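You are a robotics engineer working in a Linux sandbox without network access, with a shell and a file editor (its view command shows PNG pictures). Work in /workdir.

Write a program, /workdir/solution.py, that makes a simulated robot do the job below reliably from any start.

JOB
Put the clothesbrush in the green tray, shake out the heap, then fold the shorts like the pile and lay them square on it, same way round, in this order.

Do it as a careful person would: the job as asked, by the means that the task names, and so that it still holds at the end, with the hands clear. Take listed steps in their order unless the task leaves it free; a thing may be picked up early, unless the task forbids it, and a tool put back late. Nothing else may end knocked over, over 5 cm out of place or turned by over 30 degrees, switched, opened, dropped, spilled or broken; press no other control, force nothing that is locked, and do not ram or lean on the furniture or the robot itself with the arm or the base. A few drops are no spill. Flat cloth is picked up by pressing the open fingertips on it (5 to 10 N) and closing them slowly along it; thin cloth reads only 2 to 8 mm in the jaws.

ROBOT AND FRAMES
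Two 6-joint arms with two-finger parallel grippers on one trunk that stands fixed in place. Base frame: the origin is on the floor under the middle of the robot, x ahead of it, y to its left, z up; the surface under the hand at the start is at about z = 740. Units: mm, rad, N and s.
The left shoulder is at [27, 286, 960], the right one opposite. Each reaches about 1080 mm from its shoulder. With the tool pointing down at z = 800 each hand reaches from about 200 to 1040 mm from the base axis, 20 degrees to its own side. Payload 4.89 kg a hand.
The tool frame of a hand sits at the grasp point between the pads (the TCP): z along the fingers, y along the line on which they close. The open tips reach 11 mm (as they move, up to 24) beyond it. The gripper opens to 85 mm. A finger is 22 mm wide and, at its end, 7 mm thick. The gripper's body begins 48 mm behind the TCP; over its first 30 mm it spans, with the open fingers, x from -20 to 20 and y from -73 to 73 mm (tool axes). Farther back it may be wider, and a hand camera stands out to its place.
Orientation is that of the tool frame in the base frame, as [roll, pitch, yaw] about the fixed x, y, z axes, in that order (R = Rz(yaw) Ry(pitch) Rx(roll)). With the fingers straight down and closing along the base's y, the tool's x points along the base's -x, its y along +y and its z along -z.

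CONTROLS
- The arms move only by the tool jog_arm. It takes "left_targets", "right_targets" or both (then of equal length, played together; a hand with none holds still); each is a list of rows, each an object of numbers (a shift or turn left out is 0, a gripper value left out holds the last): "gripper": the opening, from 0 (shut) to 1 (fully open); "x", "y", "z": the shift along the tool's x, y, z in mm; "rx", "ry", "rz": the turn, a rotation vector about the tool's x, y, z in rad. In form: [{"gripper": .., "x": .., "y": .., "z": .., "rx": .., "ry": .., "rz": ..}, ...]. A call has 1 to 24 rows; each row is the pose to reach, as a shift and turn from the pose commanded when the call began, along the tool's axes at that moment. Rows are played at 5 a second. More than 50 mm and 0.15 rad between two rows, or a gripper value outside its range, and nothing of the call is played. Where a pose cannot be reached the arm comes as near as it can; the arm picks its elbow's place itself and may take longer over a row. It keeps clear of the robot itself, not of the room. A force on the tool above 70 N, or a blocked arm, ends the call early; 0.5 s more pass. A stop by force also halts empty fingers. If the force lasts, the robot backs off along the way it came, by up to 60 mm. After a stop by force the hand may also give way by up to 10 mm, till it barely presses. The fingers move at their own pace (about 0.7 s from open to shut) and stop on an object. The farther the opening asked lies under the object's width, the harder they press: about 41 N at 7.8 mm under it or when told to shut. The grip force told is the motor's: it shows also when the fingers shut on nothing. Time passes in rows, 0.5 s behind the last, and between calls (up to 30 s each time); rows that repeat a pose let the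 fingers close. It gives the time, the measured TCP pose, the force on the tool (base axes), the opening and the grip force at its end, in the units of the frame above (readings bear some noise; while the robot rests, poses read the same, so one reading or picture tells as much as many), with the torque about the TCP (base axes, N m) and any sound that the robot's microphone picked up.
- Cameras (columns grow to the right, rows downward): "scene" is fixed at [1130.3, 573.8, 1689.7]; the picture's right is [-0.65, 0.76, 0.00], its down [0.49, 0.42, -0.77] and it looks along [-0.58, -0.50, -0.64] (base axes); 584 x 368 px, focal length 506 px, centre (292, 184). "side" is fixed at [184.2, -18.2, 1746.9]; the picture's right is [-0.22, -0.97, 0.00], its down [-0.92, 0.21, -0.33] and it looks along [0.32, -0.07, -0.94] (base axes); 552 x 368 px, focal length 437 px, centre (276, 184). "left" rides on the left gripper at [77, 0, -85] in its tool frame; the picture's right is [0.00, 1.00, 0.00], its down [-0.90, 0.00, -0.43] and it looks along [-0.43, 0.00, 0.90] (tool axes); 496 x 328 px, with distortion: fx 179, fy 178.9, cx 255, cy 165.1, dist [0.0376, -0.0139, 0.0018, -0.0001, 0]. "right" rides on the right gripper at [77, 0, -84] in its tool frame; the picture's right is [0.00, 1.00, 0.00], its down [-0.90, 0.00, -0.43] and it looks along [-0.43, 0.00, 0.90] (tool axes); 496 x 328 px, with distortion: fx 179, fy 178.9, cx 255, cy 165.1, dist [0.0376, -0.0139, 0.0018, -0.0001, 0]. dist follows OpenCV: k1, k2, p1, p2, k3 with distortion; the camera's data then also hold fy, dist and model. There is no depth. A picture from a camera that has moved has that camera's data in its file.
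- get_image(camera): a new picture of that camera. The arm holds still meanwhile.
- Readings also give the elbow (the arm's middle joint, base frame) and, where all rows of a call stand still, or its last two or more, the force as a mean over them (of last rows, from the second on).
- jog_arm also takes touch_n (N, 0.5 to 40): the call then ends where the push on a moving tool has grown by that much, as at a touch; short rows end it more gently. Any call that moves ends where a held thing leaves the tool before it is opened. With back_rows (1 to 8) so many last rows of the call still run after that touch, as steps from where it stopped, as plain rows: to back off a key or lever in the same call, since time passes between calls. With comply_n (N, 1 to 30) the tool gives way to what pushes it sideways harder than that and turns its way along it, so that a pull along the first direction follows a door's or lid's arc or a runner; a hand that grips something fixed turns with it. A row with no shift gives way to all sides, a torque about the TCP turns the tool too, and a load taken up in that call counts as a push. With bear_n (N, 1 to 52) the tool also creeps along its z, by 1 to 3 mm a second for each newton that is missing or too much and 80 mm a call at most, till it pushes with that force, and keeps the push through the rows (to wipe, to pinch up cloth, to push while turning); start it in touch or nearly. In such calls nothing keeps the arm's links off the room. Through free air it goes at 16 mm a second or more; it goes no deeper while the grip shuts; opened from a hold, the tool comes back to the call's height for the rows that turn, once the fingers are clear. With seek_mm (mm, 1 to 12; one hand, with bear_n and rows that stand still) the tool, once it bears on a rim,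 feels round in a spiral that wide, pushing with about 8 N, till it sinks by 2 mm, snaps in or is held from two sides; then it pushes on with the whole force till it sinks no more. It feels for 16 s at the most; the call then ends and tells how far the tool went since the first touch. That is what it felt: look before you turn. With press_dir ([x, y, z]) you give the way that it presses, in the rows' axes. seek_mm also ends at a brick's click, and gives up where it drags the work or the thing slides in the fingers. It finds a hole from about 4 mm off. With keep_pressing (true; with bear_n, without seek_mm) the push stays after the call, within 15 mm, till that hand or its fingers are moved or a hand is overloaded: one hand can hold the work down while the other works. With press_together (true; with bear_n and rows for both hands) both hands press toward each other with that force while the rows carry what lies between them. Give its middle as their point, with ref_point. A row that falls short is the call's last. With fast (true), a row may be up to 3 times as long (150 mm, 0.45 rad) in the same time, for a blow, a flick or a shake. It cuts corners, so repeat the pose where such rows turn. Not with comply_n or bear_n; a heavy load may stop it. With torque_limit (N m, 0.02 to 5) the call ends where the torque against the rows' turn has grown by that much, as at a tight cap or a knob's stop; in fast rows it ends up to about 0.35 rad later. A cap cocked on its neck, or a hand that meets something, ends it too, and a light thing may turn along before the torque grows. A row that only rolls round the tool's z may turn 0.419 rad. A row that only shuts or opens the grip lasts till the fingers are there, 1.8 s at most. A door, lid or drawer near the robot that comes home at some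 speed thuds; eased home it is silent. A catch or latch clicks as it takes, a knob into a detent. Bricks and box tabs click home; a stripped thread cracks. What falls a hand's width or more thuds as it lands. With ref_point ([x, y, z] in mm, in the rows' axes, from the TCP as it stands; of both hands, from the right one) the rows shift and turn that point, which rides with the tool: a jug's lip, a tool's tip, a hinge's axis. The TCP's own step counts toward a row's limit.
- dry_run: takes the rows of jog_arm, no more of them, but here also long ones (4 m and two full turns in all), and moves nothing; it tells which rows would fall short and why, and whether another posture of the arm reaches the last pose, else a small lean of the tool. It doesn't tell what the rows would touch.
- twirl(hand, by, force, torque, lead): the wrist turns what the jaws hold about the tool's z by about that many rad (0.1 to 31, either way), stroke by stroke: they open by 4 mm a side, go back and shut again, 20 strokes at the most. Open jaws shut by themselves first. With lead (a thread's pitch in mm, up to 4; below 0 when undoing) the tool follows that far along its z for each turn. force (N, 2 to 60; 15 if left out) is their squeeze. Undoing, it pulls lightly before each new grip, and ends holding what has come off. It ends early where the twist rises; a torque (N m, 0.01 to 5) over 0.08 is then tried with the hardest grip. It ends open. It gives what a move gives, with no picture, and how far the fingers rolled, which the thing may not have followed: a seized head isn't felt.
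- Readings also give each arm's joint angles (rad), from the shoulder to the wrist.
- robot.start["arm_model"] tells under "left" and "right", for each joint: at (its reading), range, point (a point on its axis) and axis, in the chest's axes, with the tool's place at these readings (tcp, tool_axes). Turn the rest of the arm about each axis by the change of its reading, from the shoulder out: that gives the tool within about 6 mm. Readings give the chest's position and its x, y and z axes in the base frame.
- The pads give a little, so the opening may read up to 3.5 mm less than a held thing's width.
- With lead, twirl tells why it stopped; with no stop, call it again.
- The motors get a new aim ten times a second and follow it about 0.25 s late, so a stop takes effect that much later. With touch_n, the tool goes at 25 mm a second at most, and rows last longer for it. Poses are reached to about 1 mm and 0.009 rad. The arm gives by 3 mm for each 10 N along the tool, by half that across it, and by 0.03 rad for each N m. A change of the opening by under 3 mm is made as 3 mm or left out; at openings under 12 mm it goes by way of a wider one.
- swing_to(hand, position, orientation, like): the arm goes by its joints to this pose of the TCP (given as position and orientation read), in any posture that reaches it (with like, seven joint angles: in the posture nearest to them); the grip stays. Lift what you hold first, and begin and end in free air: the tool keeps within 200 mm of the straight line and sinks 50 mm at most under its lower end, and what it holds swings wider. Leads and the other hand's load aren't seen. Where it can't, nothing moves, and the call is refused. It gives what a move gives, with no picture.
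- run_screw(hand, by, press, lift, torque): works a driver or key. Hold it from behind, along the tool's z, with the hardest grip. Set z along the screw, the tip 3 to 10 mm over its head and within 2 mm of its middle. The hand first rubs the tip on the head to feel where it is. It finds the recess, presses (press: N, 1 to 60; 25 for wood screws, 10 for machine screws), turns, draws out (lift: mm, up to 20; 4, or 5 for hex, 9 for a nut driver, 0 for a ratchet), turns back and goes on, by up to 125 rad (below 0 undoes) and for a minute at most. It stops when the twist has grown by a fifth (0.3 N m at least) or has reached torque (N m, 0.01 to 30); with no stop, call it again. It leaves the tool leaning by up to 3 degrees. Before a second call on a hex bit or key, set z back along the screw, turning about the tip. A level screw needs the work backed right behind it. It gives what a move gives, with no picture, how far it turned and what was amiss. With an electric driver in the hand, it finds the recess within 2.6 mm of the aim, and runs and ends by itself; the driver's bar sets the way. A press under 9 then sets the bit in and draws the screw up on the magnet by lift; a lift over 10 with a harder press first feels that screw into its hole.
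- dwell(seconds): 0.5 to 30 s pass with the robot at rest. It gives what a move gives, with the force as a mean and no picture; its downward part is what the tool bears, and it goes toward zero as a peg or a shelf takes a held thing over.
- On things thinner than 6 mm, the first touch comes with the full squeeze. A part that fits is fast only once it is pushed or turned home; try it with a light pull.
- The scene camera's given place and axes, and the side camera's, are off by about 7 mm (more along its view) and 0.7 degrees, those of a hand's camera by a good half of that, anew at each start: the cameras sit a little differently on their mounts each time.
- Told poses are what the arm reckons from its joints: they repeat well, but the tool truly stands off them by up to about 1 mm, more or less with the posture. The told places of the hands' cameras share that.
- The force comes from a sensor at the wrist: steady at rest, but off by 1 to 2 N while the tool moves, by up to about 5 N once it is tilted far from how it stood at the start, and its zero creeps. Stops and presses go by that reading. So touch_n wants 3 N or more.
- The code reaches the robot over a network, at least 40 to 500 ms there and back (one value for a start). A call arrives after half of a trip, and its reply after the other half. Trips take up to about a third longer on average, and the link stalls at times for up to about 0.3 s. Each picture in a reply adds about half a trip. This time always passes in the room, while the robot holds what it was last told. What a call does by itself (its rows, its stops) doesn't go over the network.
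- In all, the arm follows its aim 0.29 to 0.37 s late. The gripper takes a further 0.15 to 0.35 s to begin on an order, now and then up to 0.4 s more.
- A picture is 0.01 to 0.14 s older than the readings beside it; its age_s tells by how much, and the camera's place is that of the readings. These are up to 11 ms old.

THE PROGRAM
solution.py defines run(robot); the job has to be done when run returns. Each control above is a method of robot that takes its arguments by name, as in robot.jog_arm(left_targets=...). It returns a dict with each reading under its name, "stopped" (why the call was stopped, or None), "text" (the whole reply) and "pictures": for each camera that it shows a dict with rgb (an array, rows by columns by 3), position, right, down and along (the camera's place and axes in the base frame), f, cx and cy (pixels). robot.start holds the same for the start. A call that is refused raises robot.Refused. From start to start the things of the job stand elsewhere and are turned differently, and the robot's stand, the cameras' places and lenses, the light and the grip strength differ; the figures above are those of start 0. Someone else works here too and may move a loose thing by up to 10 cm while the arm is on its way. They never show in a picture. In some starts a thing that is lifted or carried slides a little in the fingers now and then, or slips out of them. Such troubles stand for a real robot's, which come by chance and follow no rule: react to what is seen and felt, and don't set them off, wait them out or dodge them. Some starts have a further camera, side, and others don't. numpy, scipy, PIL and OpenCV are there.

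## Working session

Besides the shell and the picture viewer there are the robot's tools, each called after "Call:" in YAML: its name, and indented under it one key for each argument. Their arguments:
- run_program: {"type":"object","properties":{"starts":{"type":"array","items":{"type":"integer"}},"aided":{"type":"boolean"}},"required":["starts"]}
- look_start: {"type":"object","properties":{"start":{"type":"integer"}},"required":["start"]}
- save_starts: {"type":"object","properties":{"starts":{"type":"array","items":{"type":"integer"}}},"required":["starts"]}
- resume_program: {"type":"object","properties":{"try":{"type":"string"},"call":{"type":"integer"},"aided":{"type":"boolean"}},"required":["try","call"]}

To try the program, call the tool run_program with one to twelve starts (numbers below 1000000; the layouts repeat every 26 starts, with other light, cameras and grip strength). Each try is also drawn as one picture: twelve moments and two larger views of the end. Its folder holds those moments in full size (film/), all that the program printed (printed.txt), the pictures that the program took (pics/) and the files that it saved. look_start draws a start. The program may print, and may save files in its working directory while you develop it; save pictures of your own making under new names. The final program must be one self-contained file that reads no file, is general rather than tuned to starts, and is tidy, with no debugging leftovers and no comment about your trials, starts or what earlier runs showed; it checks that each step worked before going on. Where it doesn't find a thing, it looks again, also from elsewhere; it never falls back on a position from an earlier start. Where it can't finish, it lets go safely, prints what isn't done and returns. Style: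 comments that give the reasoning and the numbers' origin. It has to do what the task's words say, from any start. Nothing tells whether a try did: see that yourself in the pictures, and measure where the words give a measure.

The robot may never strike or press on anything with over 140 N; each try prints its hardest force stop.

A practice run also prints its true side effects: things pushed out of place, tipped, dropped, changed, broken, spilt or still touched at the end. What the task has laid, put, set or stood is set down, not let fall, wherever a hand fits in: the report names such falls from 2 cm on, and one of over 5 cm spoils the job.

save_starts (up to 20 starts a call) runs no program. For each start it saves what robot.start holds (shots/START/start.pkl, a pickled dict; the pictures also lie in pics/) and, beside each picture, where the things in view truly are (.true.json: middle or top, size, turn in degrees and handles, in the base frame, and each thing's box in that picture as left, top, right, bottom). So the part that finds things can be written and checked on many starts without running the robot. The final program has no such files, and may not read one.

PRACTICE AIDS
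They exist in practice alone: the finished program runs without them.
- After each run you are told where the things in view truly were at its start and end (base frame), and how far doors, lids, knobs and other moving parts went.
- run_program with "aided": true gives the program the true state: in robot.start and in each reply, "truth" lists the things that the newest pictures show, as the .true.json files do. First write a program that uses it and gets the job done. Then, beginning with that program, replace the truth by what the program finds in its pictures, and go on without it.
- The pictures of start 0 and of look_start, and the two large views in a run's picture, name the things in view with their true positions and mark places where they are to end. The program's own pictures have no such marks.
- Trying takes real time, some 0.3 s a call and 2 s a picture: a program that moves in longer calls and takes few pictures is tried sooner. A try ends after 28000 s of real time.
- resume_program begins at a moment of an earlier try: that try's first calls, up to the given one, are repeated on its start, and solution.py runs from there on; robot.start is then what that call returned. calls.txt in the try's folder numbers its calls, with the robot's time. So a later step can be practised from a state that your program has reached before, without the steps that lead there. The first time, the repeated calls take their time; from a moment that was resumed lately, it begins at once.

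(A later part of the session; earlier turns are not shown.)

```bash
cd /workdir/dev; cat p2_sight.py
```

```text
# ------------------------------------------------------------------- sight

# Outlines (u, v) about each thing's middle, measured in pictures from above.
PILE = np.array([(-137, -155), (135, -153), (136, 120), (115, 133), (-52, 150), (-55, 62),
                 (-90, 40), (-137, 37)], float)
PILE_BOX = np.array([(-137, -155), (141, 161)], float)  # with the rounded edges that the outline cuts off
PILE_RIGHT = np.array([(-137, -155), (135, -153), (135, -45), (-137, -45)], float)
TOP_LAYER = np.array([(-100, -155), (135, -153), (135, 125), (-100, 40)], float)  # without the waistband
TRAY = np.array([(-85, -50), (85, -50), (85, 50), (-85, 50)], float)
BRUSH = np.array([(-60, -20), (60, -20), (60, 20), (-60, 20)], float)
PILE_Z, TRAY_RIM_Z, BRUSH_TOP_Z = TABLE_Z + 41, TABLE_Z + 22, TABLE_Z + 34
BRUSH_GRIP_Z = BRUSH_TOP_Z - 5  # the pads then cover its wooden back and the tips stay off the table
# What the open gripper hides of the left half of its own picture, in focal lengths from the centre.
FINGERS = np.array([(-0.31, 0.14), (-0.56, 0.14), (-0.72, 0.40), (-1.15, 0.55), (-1.6, 1.0), (0.05, 1.0),
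                    (0.05, 0.68), (-0.48, 0.68), (-0.31, 0.38)])


class View:
    """A picture from a hand camera, as colour maps that can be read at points in the room.

    Colours are logarithms of red/green and blue/green, less those of the table's wood, which
    takes out brightness, shadows and the camera's cast. On that scale the cloth is at
    (-0.40, 0.53), the floor at (-0.10, 0.25), the tray at (-0.79, -0.14) and the brush between
    (0.22, -0.10) and, where it gleams, (0.05, 0.15).
    """

    def __init__(self, picture, arm=None, wood=None):
        self.picture = picture
        self.eye = np.array(picture["position"], float)
        light = np.log(cv2.GaussianBlur(picture["rgb"].astype(np.float32), (0, 0), 0.7) + 4)
        colour = light[..., ::2] - light[..., 1:2]
        self.clear = self.unhidden(arm)
        self.wood = self.wood_colour(colour) if wood is None else wood
        red, blue = np.moveaxis(colour - self.wood, 2, 0)
        wooden = np.clip(1.4 - np.hypot(red, blue) / 0.14, 0, 1)
        # The floor under the table takes on the wood's colour, but is less than half as bright.
        lit = light[..., 1] - np.percentile(light[..., 1][wooden * self.clear >= (wooden * self.clear).max()], 60)
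        self.maps = {"cloth": np.clip(np.minimum((blue - red) / 0.93, blue / 0.4), 0, 1),
                     "tray": np.clip(-(red + 0.75 * blue) / 0.8, 0, 1),
                     "brush": np.clip((red + 0.75 * blue) / 0.13, 0, 1),
                     "wood": wooden * np.clip(1.1 + lit / 0.8, 0, 1)}
        self.maps["light"] = light.mean(2)
        # Seen from the side the cloth is in its own shade: less blue, but far darker than the walls.
        self.maps["hanging"] = self.maps["cloth"] * (light[..., 1] < np.percentile(light[..., 1], 80) - 0.45)

    def pixels(self, points):
        c = self.picture
        d = np.asarray(points, float) - self.eye
        depth = np.maximum(d @ c["along"], 1e-3)
        a, b = d @ c["right"] / depth, d @ c["down"] / depth
        k1, k2, p1, p2, k3 = c.get("dist", (0,) * 5)
        r = np.minimum(a * a + b * b, 3.2)  # the lens model holds only to the picture's corners
        gain = 1 + r * (k1 + r * (k2 + r * k3))
        a, b = a * gain + 2 * p1 * a * b + p2 * (r + 2 * a * a), b * gain + p1 * (r + 2 * b * b) + 2 * p2 * a * b
        return np.clip(np.stack([a * c["f"] + c["cx"], b * c.get("fy", c["f"]) + c["cy"]], -1), -9e3, 9e3)

    def unhidden(self, arm):
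        c = self.picture
        clear = np.zeros(c["rgb"].shape[:2], np.float32)
        clear[2:-2, 2:-2] = 1
        for s in (1, -1):
            cv2.fillPoly(clear, [np.int32(FINGERS * [s, 1] * c["f"] + [c["cx"], c["cy"]])], 0)
        for ball in () if arm is None else arm:
            if (ball[:3] - self.eye) @ c["along"] > 1.5 * ball[3]:
                shell = ball[:3] + 1.5 * ball[3] * np.r_[np.eye(3), -np.eye(3)]
                cv2.fillConvexPoly(clear, cv2.convexHull(np.int32(self.pixels(shell))), 0)
        return clear

    def wood_colour(self, colour):
        """Wood is the warmest colour that fills much of the ground in front of the robot."""
        points = Place([0, 0], 0).at(*np.mgrid[450:1050:10, -450:350:10], TABLE_Z)
        found = self.read(colour, points)[self.read(self.clear, points) > 0.99]
        warmth = found[:, 0] - found[:, 1]
        return np.median(found[abs(warmth - np.percentile(warmth, 70)) < 0.12], axis=0)

    def read(self, image, points):
        at = self.pixels(points).astype(np.float32)
        found = cv2.remap(image, at.reshape(-1, at.shape[-2], 2), None, cv2.INTER_LINEAR)
        return found.reshape(at.shape[:-1] + image.shape[2:])


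def shows(views, kind, points):
    """How much the points look like that kind (0 to 1), and whether any view sees them.

    Views count by how squarely they look down, since slanting ones smear what stands high.
    """
    total = weight = 0
    for view in views:
        d = view.eye - points
        w = (view.read(view.clear, points) > 0.99) * (d[..., 2] / np.linalg.norm(d, axis=-1)) ** 8
        total, weight = total + w * view.read(view.maps[kind], points), weight + w
    return (total / np.maximum(weight, 1e-12)).astype(np.float32), weight > 0


def rim_of(outline, spacing=6.0):
    """Evenly spaced points on an anticlockwise outline, and their outward normals."""
    points, normals = [], []
    for a, b in zip(outline, np.roll(outline, -1, axis=0)):
        count = max(int(np.linalg.norm(b - a) / spacing), 1)
        points += [a + (b - a) * (k + 0.5) / count for k in range(count)]
        normals += [unit([b[1] - a[1], a[0] - b[0]])] * count
    return np.array(points), np.array(normals)


def inside(outline, points, margin=0.0):
    """Which of the points (u, v) lie in the outline, grown by the margin."""
    low = outline.min(0) - abs(margin) - 4
    image = np.zeros(np.int32(np.ptp(outline, axis=0) + 2 * abs(margin) + 9)[::-1], np.uint8)
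    corners = [np.int32(np.round(outline - low))]
    cv2.fillPoly(image, corners, 1)
    if margin:
        cv2.polylines(image, corners, True, int(margin > 0), int(2 * abs(margin)))
    cell = np.clip(np.int32(np.round(points - low)), 0, np.array(image.shape[::-1]) - 1)
    return image[cell[..., 1], cell[..., 0]] > 0


def contrast(views, kind, outline, z, place, band):
    """Mean step of the colour across an outline laid at the place, where both sides are seen."""
    points, normals = rim_of(outline)
    across = points + np.multiply.outer([-1, -0.4, 0.4, 1], band * normals)
    value, seen = shows(views, kind, place.at(across[..., 0], across[..., 1], z))
    return float(((value[:2].mean(0) - value[2:].mean(0)) * seen.all(0)).mean())


def find(views, kind, outline, z, near, radius, angles, allowed=None):
    """Where a flat shape of that colour lies at height z: its place and its contrast (0 to 1)."""
    size = np.linalg.norm(outline, axis=1).max()
    step = max(size / 35, 3.0)
    cells = np.arange(-radius - size, radius + size, step)
    points = Place(near, 0).at(*np.meshgrid(cells, cells, indexing="ij"), z)
    value, seen = shows(views, kind, points)
    if allowed is not None:
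        value *= allowed(points)
    reach = np.arange(-int(size / step) - 5, int(size / step) + 6) * step
    patch = Place([0, 0], 0).at(*np.meshgrid(reach, reach, indexing="ij"))
    best = (-np.inf,)
    for angle in angles:
        local = Place([0, 0], angle).local(patch)
        core = inside(outline, local)
        ring = inside(outline, local, 4 * step) & ~core
        kernel = np.float32(core / core.sum() - ring / ring.sum())
        score = cv2.filter2D(value, -1, kernel, borderType=cv2.BORDER_CONSTANT)
        score[np.linalg.norm(points[..., :2] - near[:2], axis=-1) > radius] = -1
        cell = np.unravel_index(score.argmax(), score.shape)
        if score[cell] > best[0]:
            best = score[cell], np.r_[points[cell][:2], angle]
    # A band two pixels wide on each side spans the blur of an edge.
    band = 2 * min(np.linalg.norm(v.eye - level(best[1], z)) / v.picture["f"] for v in views) + 1
    fit = minimize(lambda q: -contrast(views, kind, outline, z, Place(q, q[2]), band), best[1],
                   method="Nelder-Mead",
                   options=dict(initial_simplex=best[1] + np.r_[np.zeros((1, 3)), np.diag([4, 4, 250 / size])],
                                xatol=0.3, fatol=1e-3))
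    return Place(fit.x, fit.x[2]), float(best[0])


def held_middle(view, grip, z):
    """How far along the grip's u the middle of the held brush is.

    The end right under the camera tells it whatever its height; the other end counts only
    once the brush has slid so far that the first is out of the picture.
    """
    u = np.arange(-24.0, 131, 2)
    value, seen = shows([view], "brush", grip.at(u[None], np.arange(-10.0, 11, 5)[:, None], z))
    votes = (np.median(value, axis=0) - 0.3) * seen.all(0)
    middles = np.arange(-60.0, 61, 2)
    fits = np.array([votes[abs(u - middle) < BRUSH[:, 0].max()].sum() for middle in middles])
    return middles[fits > fits.max() - 0.5].mean()


def find_table(views, pile):
    """The table as a place on its near edge in front of the pile, and v of its left edge."""
    def step_in_wood(points, outward):
        across = points + np.multiply.outer([-14, -6, 6, 14], outward)[:, None]
        wood, seen = shows(views, "wood", across)
        bare = seen.all(0) & (shows(views, "cloth", across)[0].max(0) < 0.7)
        return ((wood[:2].mean(0) - wood[2:].mean(0)) * bare).mean()

    along = np.arange(-450.0, 450, 10)
    edges = [Place(pile.at(-back, 0), pile.angle + skew) for back in range(150, 330, 4) for skew in range(-12, 13)]
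    table = max(edges, key=lambda e: step_in_wood(e.at(0 * along, along, TABLE_Z), -e.u))
    along = np.arange(0.0, 780, 10)
    left = max(range(250, 900, 4), key=lambda v: step_in_wood(table.at(along, 0 * along + v, TABLE_Z), table.v))
    return table, float(left)


def cloth_patch(views, near, radius, z, allowed):
    """Points, 3 mm apart, of the largest piece of cloth in the allowed part of a square."""
    cells = np.arange(-radius, radius, 3.0)
    points = Place(near, 0).at(*np.meshgrid(cells, cells, indexing="ij"), z)
    mask = np.uint8((shows(views, "cloth", points)[0] > 0.58) & allowed(points))
    mask = cv2.morphologyEx(mask, cv2.MORPH_CLOSE, np.ones((3, 3), np.uint8))
    mask = cv2.morphologyEx(mask, cv2.MORPH_OPEN, np.ones((3, 3), np.uint8))
    count, labels, stats, _ = cv2.connectedComponentsWithStats(mask)
    if count < 2 or stats[1:, cv2.CC_STAT_AREA].max() < 300:  # less than a palm's worth
        raise Trouble("the shorts are not in view")
    return points[labels == 1 + stats[1:, cv2.CC_STAT_AREA].argmax()]


def outermost(patch, direction):
    """The patch's farthest point that way, and the direction from it into the cloth."""
    far = patch @ direction
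    away = np.linalg.norm(patch - patch[far.argmax()], axis=1)
    tip = patch[(far > far.max() - 3) & (away < 20)].mean(0)
    return tip, unit(patch[away < 60].mean(0) - tip)


def lowest_tip(views, place, depths, heights):
    """Carve away what any view shows to be air under a holding hand; the tip of what is left.

    Gives the height of the tip and the middle of the cloth just above it.
    """
    u, v, z = np.meshgrid(depths, np.arange(-200.0, 201, 4), heights, indexing="ij")
    points = place.at(u, v) + z[..., None] * UP
    solid, witnesses = True, 0
    for view in views:
        seen = view.read(view.clear, points) > 0.99
        solid &= ~seen | (view.read(view.maps["hanging"], points) > 0.45)
        witnesses += seen
    labels, count = ndimage.label(solid & (witnesses >= min(len(views), 2)))
    sizes = np.bincount(labels.ravel())[1:]
    if count == 0 or sizes.max() < 150:
        raise Trouble("nothing is seen to hang from the hand")
    cloth = points[labels == 1 + sizes.argmax()]
    bottom = cloth[:, 2].min()
    tip = cloth[cloth[:, 2].argmin()]
    for _ in range(2):
        tip = cloth[(cloth[:, 2] < bottom + 14) & (np.linalg.norm(cloth - tip, axis=1) < 40)].mean(0)
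    return level(tip, bottom)


def waist_shade(view, waist):
    """How much the brightness changes from the waist's edge inward, as the logarithm of a ratio.

    Averaged along the waist and smoothed, a seam leaves less than 0.14; the ridge over a
    lower panel that is rolled up leaves 0.2 and more.
    """
    light = view.read(view.maps["light"], waist.at(*np.mgrid[-110:-16:1.5, -110:111:5], TABLE_Z + 4))
    return np.ptp(ndimage.gaussian_filter1d(light.mean(1), 3))


def judge_stack(view, pile):
    """How far cloth sticks out over the pile's sides (near, right, far, left), and how rough its top is.

    Roughness is the steepest change of brightness over the top layer, 25 mm inside its edges,
    in thousandths per mm: a wrinkle or the edge of a layer that falls short throws a shadow.
    """
    u, v = np.mgrid[-260:261:2.0, -260:261:2.0]
    local, points = np.stack([u, v], -1), pile.at(u, v, PILE_Z + 10)
    cloth = ndimage.binary_opening(shows([view], "cloth", points)[0] > 0.58, iterations=2)
    if not cloth.any():
        raise Trouble("the pile is not in view")
    over = np.r_[PILE_BOX[0] - local[cloth].min(0), local[cloth].max(0) - PILE_BOX[1]]
    slope = ndimage.gaussian_gradient_magnitude(view.read(view.maps["light"], points), 1.5) / 2
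    return over, 1000 * np.percentile(slope[inside(TOP_LAYER, local, -25)], 99)
```

```bash
cd /workdir/dev; sed -n 1,390p p3_job.py
```

```text
# --------------------------------------------------------------------- job

# The shorts lying flat, measured in pictures from above: across the waist, across the hems,
# from waist to hem, and from the hem to the crosswise fold that the pile shows.
WAIST, HEMS, LENGTH, HEM_LAYER = 380.0, 590.0, 475.0, 204.0
BOARD = 175.0  # half the side of the board under the pile, with 5 mm to spare
HIGH = np.array([720.0, 0.0, 1660.0])  # both hands reach it, and 710 mm of shorts clear the pile by 170
SWING = 28  # views this far to each side of a hanging tip give its depth
HIP = 255.0  # at table height a hand meets the robot's own beam if it comes any nearer
BITE = 30.0  # the fold along the middle is gripped this far below the waist's edge
LEAN = 8  # hands that hold a fold lean apart by this much, or their wrists would meet
FOLDINGS = 12  # cloth does not fall the same way twice, so a failed fold is worth starting over
CLOSED = 18.0  # across a narrower gap between the legs, one pinch takes 25 mm of each
EDGE = 18.0  # a 22 mm finger this far inside an edge is on the cloth despite 7 mm of error


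def across(closing, freedom=0):
    """The camera's bearings for jaws that close along a bearing, give or take the freedom."""
    changes = sorted(range(-freedom, freedom + 1, 10), key=abs)
    return [closing + change + side for change in changes for side in (90, -90)]


def together(steps):
    """A list of {hand: pose} as {hand: list of poses}."""
    return {h: [step[h] for step in steps] for h in steps[0]}


def pair(place, u, z, half, lean, trail=0, v=0, camera=90):
    """Both hands on a line across the place, leaning apart, the cameras that far round from ahead.

    Trail points the fingers back toward the robot, where the cloth lies that they draw along.
    """
    return {h: pose_from(h, place.at(u, v + SIDE[h] * half, z), turn(place.v, trail) @ turn(place.u, -SIDE[h] * lean)
                         @ tool_down(place.angle + camera * SIDE[h])) for h in HANDS}


def wheel(hand, angle, radius=0.0, hub=HIGH[2]):
    """A level hand on an upright wheel across the robot's front: 0 is its bottom, 180 its top."""
    a = np.radians(angle)
    p = level(HIGH, hub) + radius * np.array([0, SIDE[hand] * np.sin(a), -np.cos(a)])
    ahead = toward(arm_plane(hand, p))
    return np.r_[p, np.interp(angle, [0, 90, 180], [85, 70, 92]) * ahead[:2], -SIDE[hand] * min(angle, 150)]


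def watch(hand, swing, z, distance):
    """The hand's camera at height z, looking level at what hangs from the other hand."""
    way = arm_plane(hand, HIGH) + swing
    rot = tool_down(way + 180, 70)
    return pose_from(hand, level(HIGH, z) - distance * toward(way) - rot @ CAMERA, rot)


def grip_turn(hand, point, sides, aside=None, lean=0):
    """The tool's rotation for a grip with the camera toward one of those bearings, the earlier the better.

    As far as the reach allows the hand leans only about the closing line, so that both
    fingertips land together.
    """
    def cost(side, tilt):
        rot = tool_down(side, tilt)
        j = posture(hand, point + 40 * UP, rot)
        short = max(0, j["stretch"] - STRETCH) + max(0, TUCK - j["out"]) + max(0, j["twist"] - 160)
        tight = 0 if aside is None else max(0, 45 - room_between(body(hand, point + 40 * UP, rot, 60), aside))
        return abs(tilt - lean) + 0.7 * abs(wrap(side - sides[0], 180)) + 0.1 * j["twist"] + 5 * short + 2 * tight

    return tool_down(*min(((side, tilt) for side in sides for tilt in range(-40, 41, 5)), key=lambda c: cost(*c)))


class Job:
    def __init__(self, robot):
        self.robot, self.arms = robot, Arms(robot)
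        self.wood = {}
        self.pile = self.tray = self.table = self.left_edge = None
        self.stacked = False  # whether the shorts lie on the pile
        self.misses = 0  # pinches in a row that did not pick them up

    # ---- looking

    def look(self, hand):
        picture = self.robot.get_image(camera=hand)["pictures"][hand]
        view = View(picture, self.arms.body(other(hand)), self.wood.get(hand))
        self.wood[hand] = view.wood
        return view

    def lookout(self, hand, target, height):
        """A pose whose camera has the target in the clear part of its picture, from steeply above."""
        for tilt in range(0, 65, 3):
            rot = tool_down(self.table.angle + 180, tilt)
            p = target + height * (0.15 * rot[:, 0] - rot[:, 2]) - rot @ CAMERA
            if posture(hand, p, rot)["stretch"] <= STRETCH:
                break
        return pose_from(hand, p, rot)

    def look_at(self, hand, target, height):
        self.arms.travel(BRISK, **{other(hand): parked(other(hand)), hand: self.lookout(hand, target, height)})
        return self.look(hand)

    def on_table(self, points, margin=0.0):
        u, v = np.moveaxis(self.table.local(points), -1, 0)
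        return (u > margin) & (u < 780 - margin) & (v < self.left_edge - margin) & (v > self.left_edge - 1150)

    def off_pile(self, points):
        return self.on_table(points, -150) & ~inside(PILE, self.pile.local(points), 22)

    def off_board(self, point):
        """How far the point lies outside the board."""
        return np.linalg.norm(np.maximum(abs(self.pile.local(point) + 5) - BOARD + [20, 0], 0))

    def strip(self, u, z=0.0):
        """The middle of the free table left of the board."""
        return self.table.at(u, (BOARD + self.left_edge) / 2, z)

    def overlook(self, shift=0):
        """Both cameras over the table, half a metre up."""
        self.arms.travel(BRISK, left=pose_from("left", np.array([560 + shift, 240, 1300.0]), tool_down(180, -6)),
                         right=pose_from("right", np.array([670 - shift, -240, 1260.0]), tool_down(180, 2)))

    def survey(self, shift):
        """Find the pile and the table's edges."""
        self.overlook(shift)
        views = [self.look(h) for h in HANDS]
        self.pile, score = find(views, "cloth", PILE, PILE_Z - 3, np.array([600.0, 0, 0]), 450, range(-72, 73, 6))
        if score < 0.5:
            raise Trouble("the pile is not in view")
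        self.table, self.left_edge = find_table(views, self.pile)
        log('pile', self.pile.origin, self.pile.angle, score, 'table', self.table.origin, self.table.angle, self.left_edge) #DEV
        return views

    def find_pile_again(self, view, outline, doubt):
        """Someone may have moved it, by more than the doubt. The table's frame keeps its origin in front of it."""
        pile, score = find([view], "cloth", outline, PILE_Z - 3, self.pile.origin, 120, self.pile.angle + np.arange(-36, 37, 6))
        log('pile again', pile.origin, pile.angle, score); truth(self, 'folded blue shorts') #DEV
        if score > 0.45 and np.linalg.norm(pile.at(*outline.T) - self.pile.at(*outline.T), axis=1).max() > doubt:
            shift = self.table.local(pile.origin)[1]
            self.pile, self.table = pile, Place(self.table.at(0, shift), self.table.angle)
            self.left_edge -= shift

    # ---- handling cloth

    def pinch(self, grips, width, slack=0, shut=0, shifts=None):
        """Press the open fingertips on the cloth and close them along it. grips: {hand: (point, rotation)}.

        The tips touch with the TCP 18 to 23 mm up. Slack is for cloth of unknown height.
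        """
        self.arms.travel(BRISK, STEADY, width=width,
                         **{h: [pose_from(h, p + (z + slack) * UP, rot) for z in (110, 33)] for h, (p, rot) in grips.items()})
        for hand in grips:
            self.close_along(hand, width, shut, still=7 + slack // 4, shift=shifts[hand] if shifts else 0 * UP)

    def stroke(self, hand, first, last, force, still=4, shift=0 * UP):
        """Change the opening while the fingertips bear on the cloth; the still rows let them creep down first."""
        axes = self.arms.rotation(hand).T
        rows = [dict(zip(("x", "y", "z", "gripper"), map(float, (*(k * axes @ shift), (first + k * (last - first)) / JAW_WIDTH))))
                for k in [0] * still + [0.2, 0.4, 0.6, 0.8, 1]]
        self.arms.call(**{hand + "_targets": rows}, bear_n=force, press_dir=[float(c) for c in -axes[:, 2]])

    def close_along(self, hand, width, shut=0, **how):
        """10 N drags the lower layers along too."""
        try:
            self.stroke(hand, width, shut, 10, **how)
        except Slipped:  # a fold that collapses between the closing jaws is told as a loss
            self.arms.grip([hand], shut)
        say(self, 'pinched ' + hand) #DEV

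    def unpinch(self, hand):
        """Open the fingers while they press on the cloth, which spreads the pinched pleat again."""
        with suppress(Slipped):
            self.stroke(hand, 0, JAW_WIDTH, 5, still=1)

    def pinch_beside(self, hand, point, rot, width):
        """A pinch near the other hand, which first takes its tips off the table and leans just far enough aside."""
        holder = other(hand)
        here = self.arms.pose(holder)
        over, goal = (pose_from(hand, point + z * UP, rot) for z in (135, 25))
        way = [within_reach(hand, q) for q in (*np.linspace(self.arms.pose(hand), over, 7)[3:], goal)]
        bodies = np.vstack([body(hand, q[:3], rotation_of(hand, q), JAW_WIDTH) for q in way])
        options = [here + np.r_[0, 0, 6 + lean / 5, lean * toward(a)[:2], 0]
                   for lean in range(0, 51, 10) for a in range(0, 360 if lean else 1, 30)]

        def cost(q):
            q = within_reach(holder, q)
            room = room_between(body(holder, q[:3], rotation_of(holder, q), 5), bodies)
            return np.linalg.norm(q[3:5] - here[3:5]) + 2 * max(0, 40 - room)

        best = min(options, key=cost) #DEV
        log('make room', best - options[0], cost(best), cost(options[0])) #DEV
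        self.arms.move(SLOW, **{holder: min(options, key=cost)})
        self.pinch({hand: (point, rot)}, width)

    def must_hold(self, hands, what, least=0.8):
        """Empty jaws read 0; a layer of this cloth adds about 1.2 mm."""
        for hand in hands:
            if self.arms.gap(hand) < least:
                raise Trouble(f"the {hand} hand does not hold {what}")

    def tighten(self):
        """Lift the fingertips off the table and draw them apart to a pull of 2 N; half their distance."""
        line = unit(level(self.arms.position("left") - self.arms.position("right")))
        for step in range(6):
            rise = 12 * UP * (step == 0)
            self.arms.move(SLOW, **{h: self.arms.shifted(h, 2.5 * SIDE[h] * line + rise) for h in HANDS})
            pull = min(-SIDE[h] * line @ self.arms.now[h + "_contact_force"] for h in HANDS)
            log('  pull', pull, self.arms.span()) #DEV
            if pull > (2 if step else 4):  # at first the sensors' offsets alone can show 2 N
                break
        say(self, 'tight %d' % step) #DEV
        return self.arms.span() / 2

    def let_go(self, hands, width):
        """Open, and draw the fingers out of the cloth: back along themselves and up."""
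        with suppress(Slipped):
            self.arms.grip(hands, width)
        ways = {h: unit(UP - self.arms.rotation(h)[:, 2]) for h in hands}
        with suppress(Slipped):
            try:
                self.arms.move(STEADY, **{h: self.arms.shifted(h, 110 * ways[h]) for h in hands})
            except Crowded:
                self.arms.move(STEADY, **{h: self.arms.shifted(h, 60 * ways[h] + 60 * unit(level(BASE[h] - self.arms.position(h))))
                                          for h in hands})

    def shake(self, hands, stroke):
        self.arms.move(FLICK, **{h: [self.arms.shifted(h, k * stroke) for k in (1, 1, 0, 0, 1, 1, 0)] for h in hands})

    def caught(self, hand):
        """Whether cloth hangs from the knuckles of an open hand, whose palm must look past the table."""
        view = self.look(hand)
        c = view.picture
        (top, bottom), (left, right) = np.int32(c["f"] * np.array([[0.5, 0.66], [-0.45, 0.45]]) + [[c["cy"]], [c["cx"]]])
        return (view.maps["hanging"][top:bottom, left:right] > 0.45).mean() > 0.2

    def pull_free(self, hand):
        """The other hand takes the shorts; the caught one points at it and draws back along its fingers."""
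        self.hang_from(hand)
        self.turn_wheel(other(hand), self.take_lowest(other(hand)), [20, 55, 90], 1450)
        self.arms.move(BRISK, **pair(Place(HIGH, 0), -60, 1520, 250, 65, v=100))
        self.arms.move(STEADY, touch=15, **pair(Place(HIGH, 0), -60, 1520, 420, 65, v=100))

    def holder(self):
        """The hand that the shorts hang from, if any. The other one lets go."""
        holder = max([h for h in HANDS if 0.8 < self.arms.gap(h) < 20], key=self.arms.gap, default=None)
        self.let_go([h for h in HANDS if h != holder], JAW_WIDTH)
        if holder is None:
            self.overlook()
            for hand in HANDS:
                if self.caught(hand):
                    self.pull_free(hand)
                    return other(hand)
        return holder

    def hang_from(self, hand):
        """Straight up first, so that the cloth sweeps nothing off the table; the other hand watches."""
        here = self.arms.position(hand)
        ahead = toward(arm_plane(hand, here))[:2]
        above = np.r_[here[:2], 1300, 40 * ahead, -80 * SIDE[hand]] if here[2] < 1300 else self.arms.pose(hand)
        self.arms.move(BRISK, **{hand: [above, wheel(hand, 180)],
                                 other(hand): [parked(other(hand)), watch(other(hand), 0, 1170, 330)]})
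        self.must_hold([hand], "the shorts")
        self.stacked = False

    def put_down(self):
        """Free the hands without dropping anything: what hangs is laid beyond the board's left corner."""
        hand = self.holder()
        if hand is None:
            return
        self.hang_from(hand)
        spot = self.table.at(400, BOARD + 60)
        ahead = toward(arm_plane(hand, spot))[:2]
        way = [np.r_[spot[:2], TABLE_Z + z, lean * ahead, 0] for z, lean in ((720, 70), (560, 60), (400, 50), (110, 30))]
        way = [pose for pose in way[:-1] if reachable({hand: pose})][:1] + way[-1:]
        self.arms.move(BRISK, STEADY, **{hand: way, other(hand): parked(other(hand))})
        self.let_go([hand], JAW_WIDTH)

    # ---- the brush

    def find_thing(self, views, kind, near, radius):
        outline, z = {"brush": (BRUSH, BRUSH_TOP_Z - 2), "tray": (TRAY, TRAY_RIM_Z)}[kind]
        place, score = find(views, kind, outline, z, near, radius, range(-90, 90, 12), lambda p: self.on_table(p, 10))
        log(kind, place.origin, place.angle, score); truth(self, {'brush': 'clothesbrush', 'tray': 'green tray'}[kind]) #DEV
        if score < 0.25:
            raise Trouble(f"the {kind} is not in view")
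        return place

    def look_at_tray(self):
        view = self.look_at("right", level(self.tray.origin, TRAY_RIM_Z), 300)
        self.tray = self.find_thing([view], "tray", self.tray.origin, 150)
        return view

    def take_brush(self, brush):
        """Look again from just above, since it may have been moved; grip its wooden back across the middle."""
        for _ in range(3):
            rot = grip_turn("right", level(brush.origin, BRUSH_GRIP_Z), across(brush.angle + 90))
            self.arms.move(BRISK, right=pose_from("right", level(brush.origin, BRUSH_GRIP_Z + 90), rot))
            last, brush = brush, self.find_thing([self.look("right")], "brush", brush.origin, 130)
            if np.linalg.norm(brush.origin - last.origin) < 12 and abs(wrap(brush.angle - last.angle, 180)) < 6:
                break
        # Fingertips that would sweep over the tray stay above its rim, or they would take it along.
        sweep = brush.at(*np.mgrid[-11:12:11, -50:51:10])
        z = TRAY_RIM_Z + 24 if inside(TRAY, self.tray.local(sweep), 8).any() else BRUSH_GRIP_Z
        self.arms.move(STEADY, right=pose_from("right", level(brush.origin, BRUSH_GRIP_Z + 55), rot))
        self.arms.move(SLOW, touch=12, right=pose_from("right", level(brush.origin, z), rot))
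        self.arms.grip(["right"], 25)
        say(self, 'brush') #DEV
        if not 30 < self.arms.gap("right") < 48:
            raise Trouble("the brush is not in the jaws")

    def carry_brush(self):
        """Carry it 45 mm up, round the pile: should it slip, it lands upright on the bare table."""
        tilt = np.degrees(np.arcsin(self.arms.rotation("right")[2, 0]))
        z = self.arms.position("right")[2] + 45

        def over(point):
            poses = [pose_from("right", level(point, z), tool_down(self.tray.angle + a, -tilt)) for a in (0, 180)]
            return min(poses, key=lambda pose: abs(pose[5]))

        here, there = self.table.local(self.arms.position("right")), self.table.local(self.tray.origin)
        corner = self.table.at(min(max(here[0], there[0]), 400), there[1])
        self.arms.move(STEADY, right=[self.arms.shifted("right", 45 * UP), over(corner), over(self.tray.origin)])
        view = self.look("right")
        if contrast([view], "tray", TRAY, TRAY_RIM_Z, self.tray, 5) < 0.18:  # 0.3 to 0.5 where it is
            self.arms.move(STEADY, right=self.lookout("right", level(self.tray.origin, TRAY_RIM_Z), 260))
            self.tray = self.find_thing([self.look("right")], "tray", self.tray.origin, 150)
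            self.arms.move(STEADY, right=over(self.tray.origin))
            view = self.look("right")
        # It may have slid in the fingers: its middle, not the hand, belongs over the tray's.
        for _ in range(3):
            grip = Place(self.arms.position("right"), bearing(self.arms.rotation("right")[:, 0]))
            miss = self.tray.origin - grip.at(held_middle(view, grip, z), 0)
            log('  miss', miss) #DEV
            if np.linalg.norm(miss) < 8:
                break
            self.arms.move(SLOW, right=self.arms.shifted("right", miss))
            view = self.look("right")

    def set_brush_down(self):
        if 30 < self.arms.gap("right") < 48:
            down = (BRUSH_GRIP_Z - 6 - self.arms.position("right")[2]) * UP
            self.arms.move(SLOW, touch=5, right=self.arms.shifted("right", down))
        say(self, 'put') #DEV
        self.let_go(["right"], 58)

    def check_brush(self, _=0):
        brush = self.find_thing([self.look_at_tray()], "brush", self.tray.origin, 150)
        if not inside(TRAY, self.tray.local(brush.at(*BRUSH.T)), 3).all():
            raise Trouble("the brush does not lie in the tray")

    def tidy_brush(self, attempt):
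        views = self.survey(60 * (attempt % 3))
        brush, self.tray = (self.find_thing(views, kind, self.table.at(350, 0), 700) for kind in ("brush", "tray"))
        self.look_at_tray()
        try:
            self.take_brush(brush)
            self.carry_brush()
        finally:
            self.set_brush_down()
        self.check_brush()

    # ---- shaking out

    def heap_tip(self, attempt):
        """A point in the most pointed tip of the heap, the way into the cloth, and the heap's middle."""
        for target in (self.strip(260 + 40 * (attempt % 3), TABLE_Z), self.table.at(330, 0, TABLE_Z)):
            view = self.look_at("left", target, 540)
            with suppress(Trouble):
                patch = cloth_patch([view], target, 480, TABLE_Z + 12, self.off_pile)
                tips = [outermost(patch, toward(a)) for a in range(0, 360, 10)]
                tips = [(tip, way) for tip, way in tips if self.on_table(tip + 45 * way, 40)]
                if tips:
                    tip, way = min(tips, key=lambda t: (np.linalg.norm(patch - t[0], axis=1) < 80).sum()
                                   + 30 * max(0, 45 - self.off_board(t[0] + 45 * t[1])))
                    log('heap tip', tip, way); truth(self) #DEV
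                    return level(tip + 45 * way, TABLE_Z), way, patch.mean(0)
        raise Trouble("the shorts are not in view")

    def pick_up_heap(self, attempt):
        """A narrow pinch takes the top layer alone, so that whatever lies folded falls open."""
        if self.stacked:
            point, way, middle = self.pile.at(-85, -35, PILE_Z), self.pile.u, self.pile.origin
            self.look_at("left", point, 300)
        else:
            point, way, middle = self.heap_tip(attempt)
        self.pinch({"left": (point, grip_turn("left", point, across(bearing(way), 90), self.arms.body("right")))}, 40 + 14 * self.misses, 40)
        ahead = toward(arm_plane("left", self.strip(300)))[:2]
        self.misses = min(self.misses + 1, 3)
        self.arms.move(STEADY, left=self.arms.shifted("left", 150 * UP + 0.15 * level(middle - point)))
        self.must_hold(["left"], "the heap")
        self.stacked = False
        self.arms.move(BRISK, left=[np.r_[level(middle, 1300), 40 * ahead, -80], np.r_[self.strip(300, 1560), 80 * ahead, -130]])
        self.misses = 0
        self.arms.move(BRISK, right=self.lookout("right", level(self.pile.origin, PILE_Z), 420))
        self.find_pile_again(self.look("right"), PILE, 0)
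```

```bash
cd /workdir/dev; sed -n 391,760p p3_job.py
```

```text
        self.arms.move(BRISK, left=[self.arms.pose("left"), wheel("left", 180)], right=watch("right", 0, 1170, 330))
        return "left"

    def hanging_tip(self, hand):
        """Where the lowest tip of the shorts comes to rest under the other hand."""
        plumb = Place(HIGH, arm_plane(hand, HIGH))
        heights = np.arange(880.0, 1500, 3)
        tip = lowest_tip([self.look(hand)], plumb, [0.0], heights)
        self.arms.move(BRISK, **{hand: watch(hand, -SWING, tip[2], 310)})
        slant = Place(HIGH, plumb.angle - SWING)
        for _ in range(6):
            view = self.look(hand)
            last, tip = tip, lowest_tip([view], slant, [0.0], heights)
            if np.linalg.norm(tip - last) < 7:
                break
        views = [view]
        for swing in (SWING, 0):
            self.arms.move(BRISK, **{hand: watch(hand, swing, tip[2], 310)})
            views.append(self.look(hand))
        return lowest_tip(views, plumb, np.arange(-180.0, 181, 4), heights[abs(heights - tip[2] - 40) < 100])

    def take_lowest(self, hand):
        """Grip the lowest tip of what hangs from the other hand; how far below that it is."""
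        deeper = 0
        for _ in range(4):
            tip = self.hanging_tip(hand)
            log('  tip', self.arms.now['t'], tip, low(self)) #DEV
            way = arm_plane(hand, tip)
            # Cloth that gets between the knuckles jams there: stay shallow, the palm lower than the pads.
            point = tip + (14 + deeper / 3) * UP + (deeper - 6) * toward(way)
            # The forearm's end hangs 165 mm under the wrist; it has to pass 20 mm over the pile.
            steepest = 90 + np.degrees(np.arcsin(np.clip((point[2] - PILE_Z - 185) / HAND_LENGTH, -1, 1)))
            self.arms.move(BRISK, STEADY, **{hand: [pose_from(hand, point - d * toward(way), tool_down(way + 180, min(tilt, steepest)))
                                                    for d, tilt in ((120, 88), (0, 97))]})
            self.arms.grip([hand], 0)
            say(self, 'took ' + hand) #DEV
            if 1.4 < self.arms.gap(hand) < 9:  # at least two layers, and not a wad
                return self.arms.span()
            deeper += 10 * (self.arms.gap(hand) < 9)
            self.arms.grip([hand], JAW_WIDTH)
            self.arms.move(STEADY, BRISK, **{hand: [self.arms.shifted(hand, -100 * toward(way)), watch(hand, 0, tip[2], 330)]})
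        raise Trouble("the hanging tip was missed")

    def turn_wheel(self, taker, span, angles, last_hub):
        """The lower hand rises and the upper one sinks, a sixth nearer than the cloth is long."""
        hubs = np.interp(angles, [0, angles[-1]], [HIGH[2] - span / 2, last_hub])
        self.arms.move(BRISK, **together([{h: wheel(h, a if h == taker else 180 - a, 0.42 * span, hub) for h in HANDS}
                                          for a, hub in zip(angles, hubs)]))

    def take_hem_corners(self, taker):
        """However shorts hang, an outer hem corner is lowest; hung by that one, the other is, 660 mm down."""
        self.shake([other(taker)], -110 * UP)
        for count in range(5):
            span = self.take_lowest(taker)
            log('span', span) #DEV
            if span > 648 and count > 0:
                self.turn_wheel(taker, span, [20, 55, 90], 1420)
                return
            self.turn_wheel(taker, span, [20, 55, 90, 115], 1240)
            holder, taker = taker, other(taker)
            self.arms.grip([taker], JAW_WIDTH)
            back = self.arms.shifted(taker, -90 * self.arms.rotation(taker)[:, 2])
            self.arms.move(BRISK, **{holder: [self.arms.pose(holder), wheel(holder, 180, hub=1330)],
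                                     taker: [back, watch(taker, 0, 1050, 380)]})
            self.arms.move(STEADY, **{holder: wheel(holder, 180)})
            self.must_hold([holder], "the hem's corner")
            if count > 0:
                self.shake([holder], -110 * UP)
        raise Trouble("the hem's corners were not found")

    def lay_by_hems(self):
        """Shake the shorts and lay them toward the robot, so that the waist lies flat beyond the board."""
        half = HEMS / 2 - 10
        beyond = self.table.local(self.pile.origin)[0] + BOARD + 105
        # As far left as the right hand will reach its waist corner, and never right of the pile.
        v = min(np.arange(235.0, 129, -15), key=lambda v: max(radial("right", self.table.at(beyond, v - WAIST / 2)), 930))
        lane = Place(self.table.at(0, v), self.table.angle)
        # They hang 430 mm. If the arms reach that far, the waist lands 100 mm beyond and is drawn back flat.
        far = next(u for u in np.arange(beyond + 130, 0, -10)
                   if u < 300 or reachable(pair(lane, u + 25, TABLE_Z + 500, half, 30)))
        self.arms.move(BRISK, **pair(lane, far - 240, TABLE_Z + 740, 190, 40))
        self.shake(HANDS, -110 * UP)  # hanging slack, a twisted leg can unwind
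        self.arms.move(BRISK, **pair(lane, far - 240, TABLE_Z + 620, half - 5, 30))
        self.shake(HANDS, 120 * lane.u + 40 * UP)
        self.must_hold(HANDS, "the hem's corner")
        self.arms.move(STEADY, **pair(lane, far, TABLE_Z + 500, half, 30))
        spy(self, 'hem hold %.0f %.0f' % (far, beyond), self.table) #DEV
        way = [(far - 20, 410), (far - 70, 350), ((far + beyond) / 2 - 235, 200), (max(beyond - 410, 40), 60)]
        steps = [pair(lane, u, TABLE_Z + z, half, 30) for u, z in way]
        steps[-1]["right"][2] += PILE_Z - TABLE_Z  # its leg lies on the pile
        self.arms.move(STEADY, **together(steps))
        self.let_go(HANDS, JAW_WIDTH)
        if any([self.caught(h) for h in HANDS]):
            raise Trouble("the hem is caught on a hand")
        return Place(lane.at(beyond, 0), lane.angle)

    def find_waist(self, near, bow):
        """The waist's corners, a place in the middle of its edge, and the view that shows them."""
        view = self.look_at("left", near.at(-235, 0, TABLE_Z), 560)
        patch = cloth_patch([view], near.at(-170, 0), 450, TABLE_Z + 4, self.off_pile)
        along = near.u
        for _ in range(2):
            aside = np.cross(UP, along)
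            corners = {h: outermost(patch, unit(along + 0.8 * SIDE[h] * aside))[0] for h in HANDS}
            along = np.cross(unit(corners["left"] - corners["right"]), UP)
        waist = Place((corners["left"] + corners["right"]) / 2, bearing(along))
        width = np.linalg.norm(corners["left"] - corners["right"])
        u, v = waist.local(patch).T
        edge = np.array([u[abs(v - at) < 12].max(initial=-99) for at in (-120, -60, 0, 60, 120)])
        log('waist', self.table.local(corners['left']), self.table.local(corners['right']), 'width', width, 'edge', edge); truth(self, place=self.table) #DEV
        # Where the waistband is turned under, the edge is too wide or, once drawn by its corners, hollow.
        if not WAIST - 80 < width < WAIST + 16 or abs(edge).max() > bow:
            raise Trouble("the waist does not lie open")
        return corners, Place(waist.at(edge[2], 0), waist.angle), view

    def behind_edge(self, place, half):
        """How far behind the table's near edge both hands may sink to its height."""
        return next(back for back in range(80, 0, -5) if back == 25
                    or min(place.at(-back, s * half)[0] for s in (1, -1)) >= HIP)

    def spread(self, corners, waist):
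        """Shake the shorts by the waist and draw them over the table's edge, which wipes the legs flat.

        At each corner the inner finger stays where it lands, 27 mm in, and the outer one sweeps the
        side seam against it. That pleat runs down the leg, so it leaves the waistband straight.
        """
        points = {h: level(corners[h] - 15 * waist.u - SIDE[h] * 2 * waist.v, TABLE_Z) for h in HANDS}
        log('off board', self.off_board(points['right'])) #DEV
        self.pinch({h: (points[h], grip_turn(h, points[h], waist.angle + np.r_[180, 170, 190, 160, 200])) for h in HANDS},
                   50, shifts={h: -SIDE[h] * 25 * waist.v for h in HANDS})
        self.must_hold(HANDS, "the waist's corner", 2)
        # The gap between the legs is to lie beside the board, the waist's middle in the right hand's reach.
        between = self.table.at(50, BOARD + 65)
        end = min(self.table.at(480, np.arange(BOARD + 65, -50, -10)), key=lambda p: max(radial("right", p), 1005))
        lane = Place(end, bearing(end - between))
        near = -np.linalg.norm(end - between) - 50
        edge = Place(lane.at(near, 0), self.table.angle)
        half = min(self.arms.span() / 2 - 8, 150)
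        self.arms.move(STEADY, BRISK, **together([{h: self.arms.shifted(h, 100 * UP - 40 * waist.u) for h in HANDS},
                                                 pair(edge, 200, TABLE_Z + 590, half, 25, v=-60, camera=180)]))
        self.arms.move(SLOW, touch=4, **pair(edge, 200, TABLE_Z + 590, 174, 25, v=-60, camera=180))
        half = self.arms.span() / 2 - 4
        say(self, 'stretched %.0f' % half) #DEV
        self.shake(HANDS, 120 * edge.u + 40 * UP)
        self.must_hold(HANDS, "the waist's corner")
        spy(self, 'waist hold', self.table) #DEV
        way = [(edge, -80, 570, 25, 20), (edge, -80, 350, 25, 28), (edge, -self.behind_edge(edge, half), 130, 25, 35),
               (lane, near + 20, 100, 25, 30), (lane, -110, 90, 15, 0), (lane, -15, 40, 5, 0)]
        self.arms.move(BRISK, BRISK, BRISK, STEADY, **together(
            [pair(place, u, TABLE_Z + z, half, lean, trail, camera=180) for place, u, z, lean, trail in way]))
        say(self, 'dragged') #DEV
        self.let_go(HANDS, 50)
        return lane

    # ---- folding

    def leg_gap(self, view, place):
        """The middle and width of the bare table between the legs, within 60 mm of the place and along its v."""
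        v = np.arange(-110.0, 111, 2)
        points = place.at(np.arange(-12.0, 13, 6)[:, None], v[None], TABLE_Z + 4)
        labels, count = ndimage.label(np.median(shows([view], "cloth", points)[0], axis=0) < 0.5)
        runs = [v[labels == k] for k in range(1, count + 1)]
        log('  gap', [(float(r.mean()), float(np.ptp(r) + 2)) for r in runs]) #DEV
        run = max((r for r in runs if abs(r).min() < 60), key=len, default=None)
        return (place.at(0, 0, TABLE_Z), 0) if run is None else (place.at(0, run.mean(), TABLE_Z), np.ptp(run) + 2)

    def join_legs(self, view, waist):
        """Draw the legs' inner edges together, as near the hems as the jaws span the gap; where they meet."""
        for length in np.arange(LENGTH - 45, LENGTH - 100, -10):
            between, width = self.leg_gap(view, Place(waist.at(-length, 0), waist.angle))
            # Where a leg ends short of the fingers, the table beyond its hem widens the gap.
            _, beyond = self.leg_gap(view, Place(waist.at(-length - 22, 0), waist.angle))
            if 6 < width < JAW_WIDTH - 20 and beyond < width + 20 and self.on_table(between, 15):
                break
        else:
            raise Trouble("the legs do not lie side by side")
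        rot = grip_turn("left", between, [bearing(between - waist.origin)])
        for _ in range(3):
            log('between', length, self.table.local(between), width, 'off board', self.off_board(between)) #DEV
            if not CLOSED <= width <= JAW_WIDTH - 12:
                break
            self.pinch({"left": (between, rot)}, JAW_WIDTH, shut=JAW_WIDTH - width)
            with suppress(Slipped):
                self.arms.grip(["left"], self.arms.gap("left") + 4)
            with suppress(Slipped):
                self.arms.move(STEADY, left=self.arms.shifted("left", 22 * UP))
            self.arms.move(STEADY, grip={"left": JAW_WIDTH}, left=pose_from("left", between + 130 * UP, rot))
            between, width = self.leg_gap(self.look("left"), Place(between, waist.angle))
        if width >= CLOSED:
            raise Trouble("the legs do not come together")
        return between, rot

    def take_centre_line(self, lane, picky):
        """The left hand pinches the inner edges of both legs together, the right one the waist's middle."""
        _, waist, view = self.find_waist(lane, 19)
        log('shade', 100 * waist_shade(view, waist)) #DEV
        if picky and waist_shade(view, waist) > 0.16:
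            raise Trouble("the back of the waist is rolled up")
        between, rot = self.join_legs(view, waist)
        self.pinch({"left": (between, rot)}, 68)
        self.must_hold(["left"], "both legs", 3.3)
        middle = waist.at(-BITE, 0, TABLE_Z)
        rot = grip_turn("right", middle, bearing(middle - between) + np.r_[0, -10, -20])
        self.pinch_beside("right", middle, rot, JAW_WIDTH)
        for _ in range(2):
            if self.arms.gap("right") < 4.3:  # the upper panel alone reads 3.2 to 3.7
                self.unpinch("right")
                self.close_along("right", JAW_WIDTH)
        if self.arms.gap("right") < 4.3:
            self.unpinch("right")
            raise Trouble("the back of the waist was not gripped")

    def swing_round(self, half, middle, z, angle):
        """Lift a line that is held right hand far, left hand near, and turn it to lie across the robot's front."""
        right, left = self.arms.position("right"), self.arms.position("left")
        here, first = (right + left) / 2, angle + wrap(bearing(left - right) - 90 - angle)
        last = pair(Place(middle, angle), 0, z, half, LEAN)
        steps = [{h: self.arms.shifted(h, 110 * UP) for h in HANDS}]
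        for k in (0.25, 0.5, 0.75, 1):
            place = Place(here + (middle - here) * k, first + (angle - first) * k)
            height = np.interp(k, [0, 0.5], [here[2] + 110, z])
            steps.append({h: np.r_[place.at(0, SIDE[h] * half, height), (1 - k) * steps[0][h][3:] + k * last[h][3:]]
                          for h in HANDS})
        self.arms.move(STEADY, **steps[0])
        say(self, 'lifted') #DEV
        self.arms.move(STEADY, **together(steps[1:]))
        self.must_hold(HANDS, "the fold")

    def fold_lengthwise(self):
        """Lifted by the centre line the halves fall together; they are laid down over the table's edge.

        Gives the place where the crosswise fold is to meet the centre line, u toward the hems.
        """
        half = self.tighten()
        v = min(np.arange(BOARD + 90, BOARD + 50, -5), key=lambda v: max(radial("right", self.table.at(310, v)), 945))
        lane = Place(self.table.at(0, v - (LENGTH - HEM_LAYER - 18) + BITE + half), self.table.angle)
        self.swing_round(half, lane.at(170, 0), TABLE_Z + 400, lane.angle)
        spy(self, 'ridge hold', self.table) #DEV
        way = [(-70, 380, 15), (-min(70, self.behind_edge(lane, half)), 140, 35), (30, 115, 35), (220, 95, 40), (315, 58, 40)]
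        steps = [pair(lane, u, TABLE_Z + z, half, LEAN, trail) for u, z, trail in way]
        steps[-1]["left"][2] -= 20  # the hems lie on the table,
        steps[-1]["right"][2] += 14  # the waist on the pile
        self.arms.move(BRISK, BRISK, STEADY, **together(steps))
        say(self, 'laid half') #DEV
        self.must_hold(HANDS, "the fold")
        self.let_go(HANDS, 36)
        return Place(self.table.at(330, v), lane.angle + 90)

    def find_crease(self, near):
        """Check the half-folded shorts; both ends of the line, square to the legs, where they are to be folded."""
        view = self.look_at("left", near.at(20, 160, TABLE_Z), 450)
        patch = cloth_patch([view], near.at(60, 150), 350, TABLE_Z + 6, self.off_pile)
        u, v = near.local(patch).T
        stations = np.arange(50.0, 251, 20)
        hems = np.array([u[abs(v - at) < 4].max(initial=-99) for at in stations])
        slope, offset = np.polyfit(stations, hems, 1)
        crease = Place(near.at(offset - HEM_LAYER, 0), near.angle - np.clip(np.degrees(slope), 0, 6))
        u, v = crease.local(patch).T
        sides = np.array([(v[abs(u - at) < 10].min(initial=999), v[abs(u - at) < 10].max(initial=-999))
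                          for at in (0, 60, 120, 175)])
        log('half', hems, 'slope', np.degrees(slope), 'crease', offset - HEM_LAYER, 'sides', sides); truth(self, place=crease) #DEV
        if (abs(offset - HEM_LAYER) > 50 or abs(hems - slope * stations - offset).max() > 12 or abs(np.degrees(slope) - 4) > 6
                or abs(np.ptp(sides, axis=1) - 280).max() > 24 or np.ptp(sides[:, 0]) > 48 or np.ptp(sides) < 283):
            raise Trouble("the halves do not lie on each other")
        self.find_pile_again(self.look_at("right", self.pile.at(0, -80, PILE_Z), 400), PILE_RIGHT, 20)
        return crease.at(0, sides[0, 0] + EDGE, TABLE_Z + 3), crease.at(0, sides[0, 1] - EDGE - 12, TABLE_Z + 3)

    def stack(self, far, near):
        """Lifted by the crease the shorts fold themselves; drawn over the pile, the longer waist end lies on top."""
        line = bearing(near - far)
        self.pinch({"right": (far, grip_turn("right", far, [line + 180], lean=10))}, 80)
        self.pinch_beside("left", near, grip_turn("left", near, [line], self.arms.body("right"), 10), 80)
        self.must_hold(HANDS, "both halves", 3)
        half = self.tighten()
        v = PILE_BOX[:, 1].mean() - 18  # the hems flare 36 mm farther beyond the left hand than the fold beyond the right
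        self.swing_round(half, self.pile.at(-60, v), PILE_Z + 340, self.pile.angle)
        spy(self, 'crease hold', self.pile) #DEV
        # The ends land 60 mm short and are drawn on; the crease ends 18 mm beyond the fingers.
        way = [(-200, 320, 0), (-200, 200, 20), (-120, 150, 28), (0, 90, 40), (100, 40, 40), (PILE_BOX[1, 0] - 18, 28, 40)]
        self.stacked = True
        self.arms.move(STEADY, **together([pair(self.pile, u, PILE_Z + z, half, LEAN, trail, v) for u, z, trail in way]))
        say(self, 'laid on pile') #DEV
        self.must_hold(HANDS, "the fold")
        self.let_go(HANDS, 36)

    def check_stack(self):
        """Each side is judged from straight above it, where the height of the cloth does not matter."""
        (right, rough_right), (left, rough_left) = (
            judge_stack(self.look_at("right", self.pile.at(0, v, PILE_Z), 400), self.pile) for v in PILE_BOX[:, 1])
        over = [(right[0] + left[0]) / 2, right[1], (right[2] + left[2]) / 2, left[3]]
        log('STACK over', np.array(over), 'rough', rough_right, rough_left, right, left); truth(self, place=self.pile); self.robot.get_image(camera='scene') #DEV
        if max(over) > 11:  # 15 mm are allowed, and the pictures are good to 4
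            raise Trouble("the shorts do not lie square on the pile")
        if min(rough_right, rough_left) > 32:  # flat cloth reads about 10, the rolled side seam up to 25
            raise Trouble("the shorts do not lie smooth")

    def fold_shorts(self, attempt):
        holder = self.holder() if attempt else None
        if holder:
            self.hang_from(holder)
        taker = other(holder or self.pick_up_heap(attempt))
        try:
            self.take_hem_corners(taker)
        except Slipped:
            raise
        except Trouble:  # it hangs doubled or in a wad, and would go on doing so
            self.put_down()
            raise
        lane = self.lay_by_hems()
        for last in (False, False, True):
            corners, waist, _ = self.find_waist(lane, 40)
            try:
                lane = self.spread(corners, waist)
                self.take_centre_line(lane, picky=not last)  # a shadow can pass for a ridge
                break
            except Trouble as trouble:
                log('TROUBLE inner', trouble) #DEV
                if last or any(self.arms.gap(h) < 20 and self.arms.position(h)[2] > TABLE_Z + 75 for h in HANDS):
                    raise
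                self.let_go(HANDS, JAW_WIDTH)
        self.stack(*self.find_crease(self.fold_lengthwise()))
        self.check_stack()

    def park(self, _=0):
        self.arms.travel(BRISK, **{h: parked(h) for h in HANDS})

    def clear_away(self, _=0):
        self.put_down()
        self.park()


def keep_trying(step, attempts):
    """Run a step until its checks pass. Gives the last trouble, or None."""
    for attempt in range(attempts):
        try:
            step(attempt)
            return None
        except Trouble as trouble:
            why = str(trouble)
            say(step.__self__, 'TROUBLE ' + why) #DEV
    return why


def run(robot):
    job = Job(robot)
    start_dev(job) #DEV
    trouble = keep_trying(job.tidy_brush, 6)
    if trouble:
        keep_trying(job.park, 2)
        print(f"Not done: the brush is not in the tray ({trouble}); the shorts were not begun.")
        return
    trouble = keep_trying(job.fold_shorts, FOLDINGS)
    say(job, 'END %s' % trouble) #DEV
    if trouble:
        keep_trying(job.clear_away, 3)
        print(f"Not done: the shorts do not lie neatly folded on the pile ({trouble}).")
        return
    trouble = keep_trying(job.check_brush, 2)
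    keep_trying(job.park, 2)
    print(f"Not done: the brush has left the tray ({trouble})." if trouble else "Done.")
```

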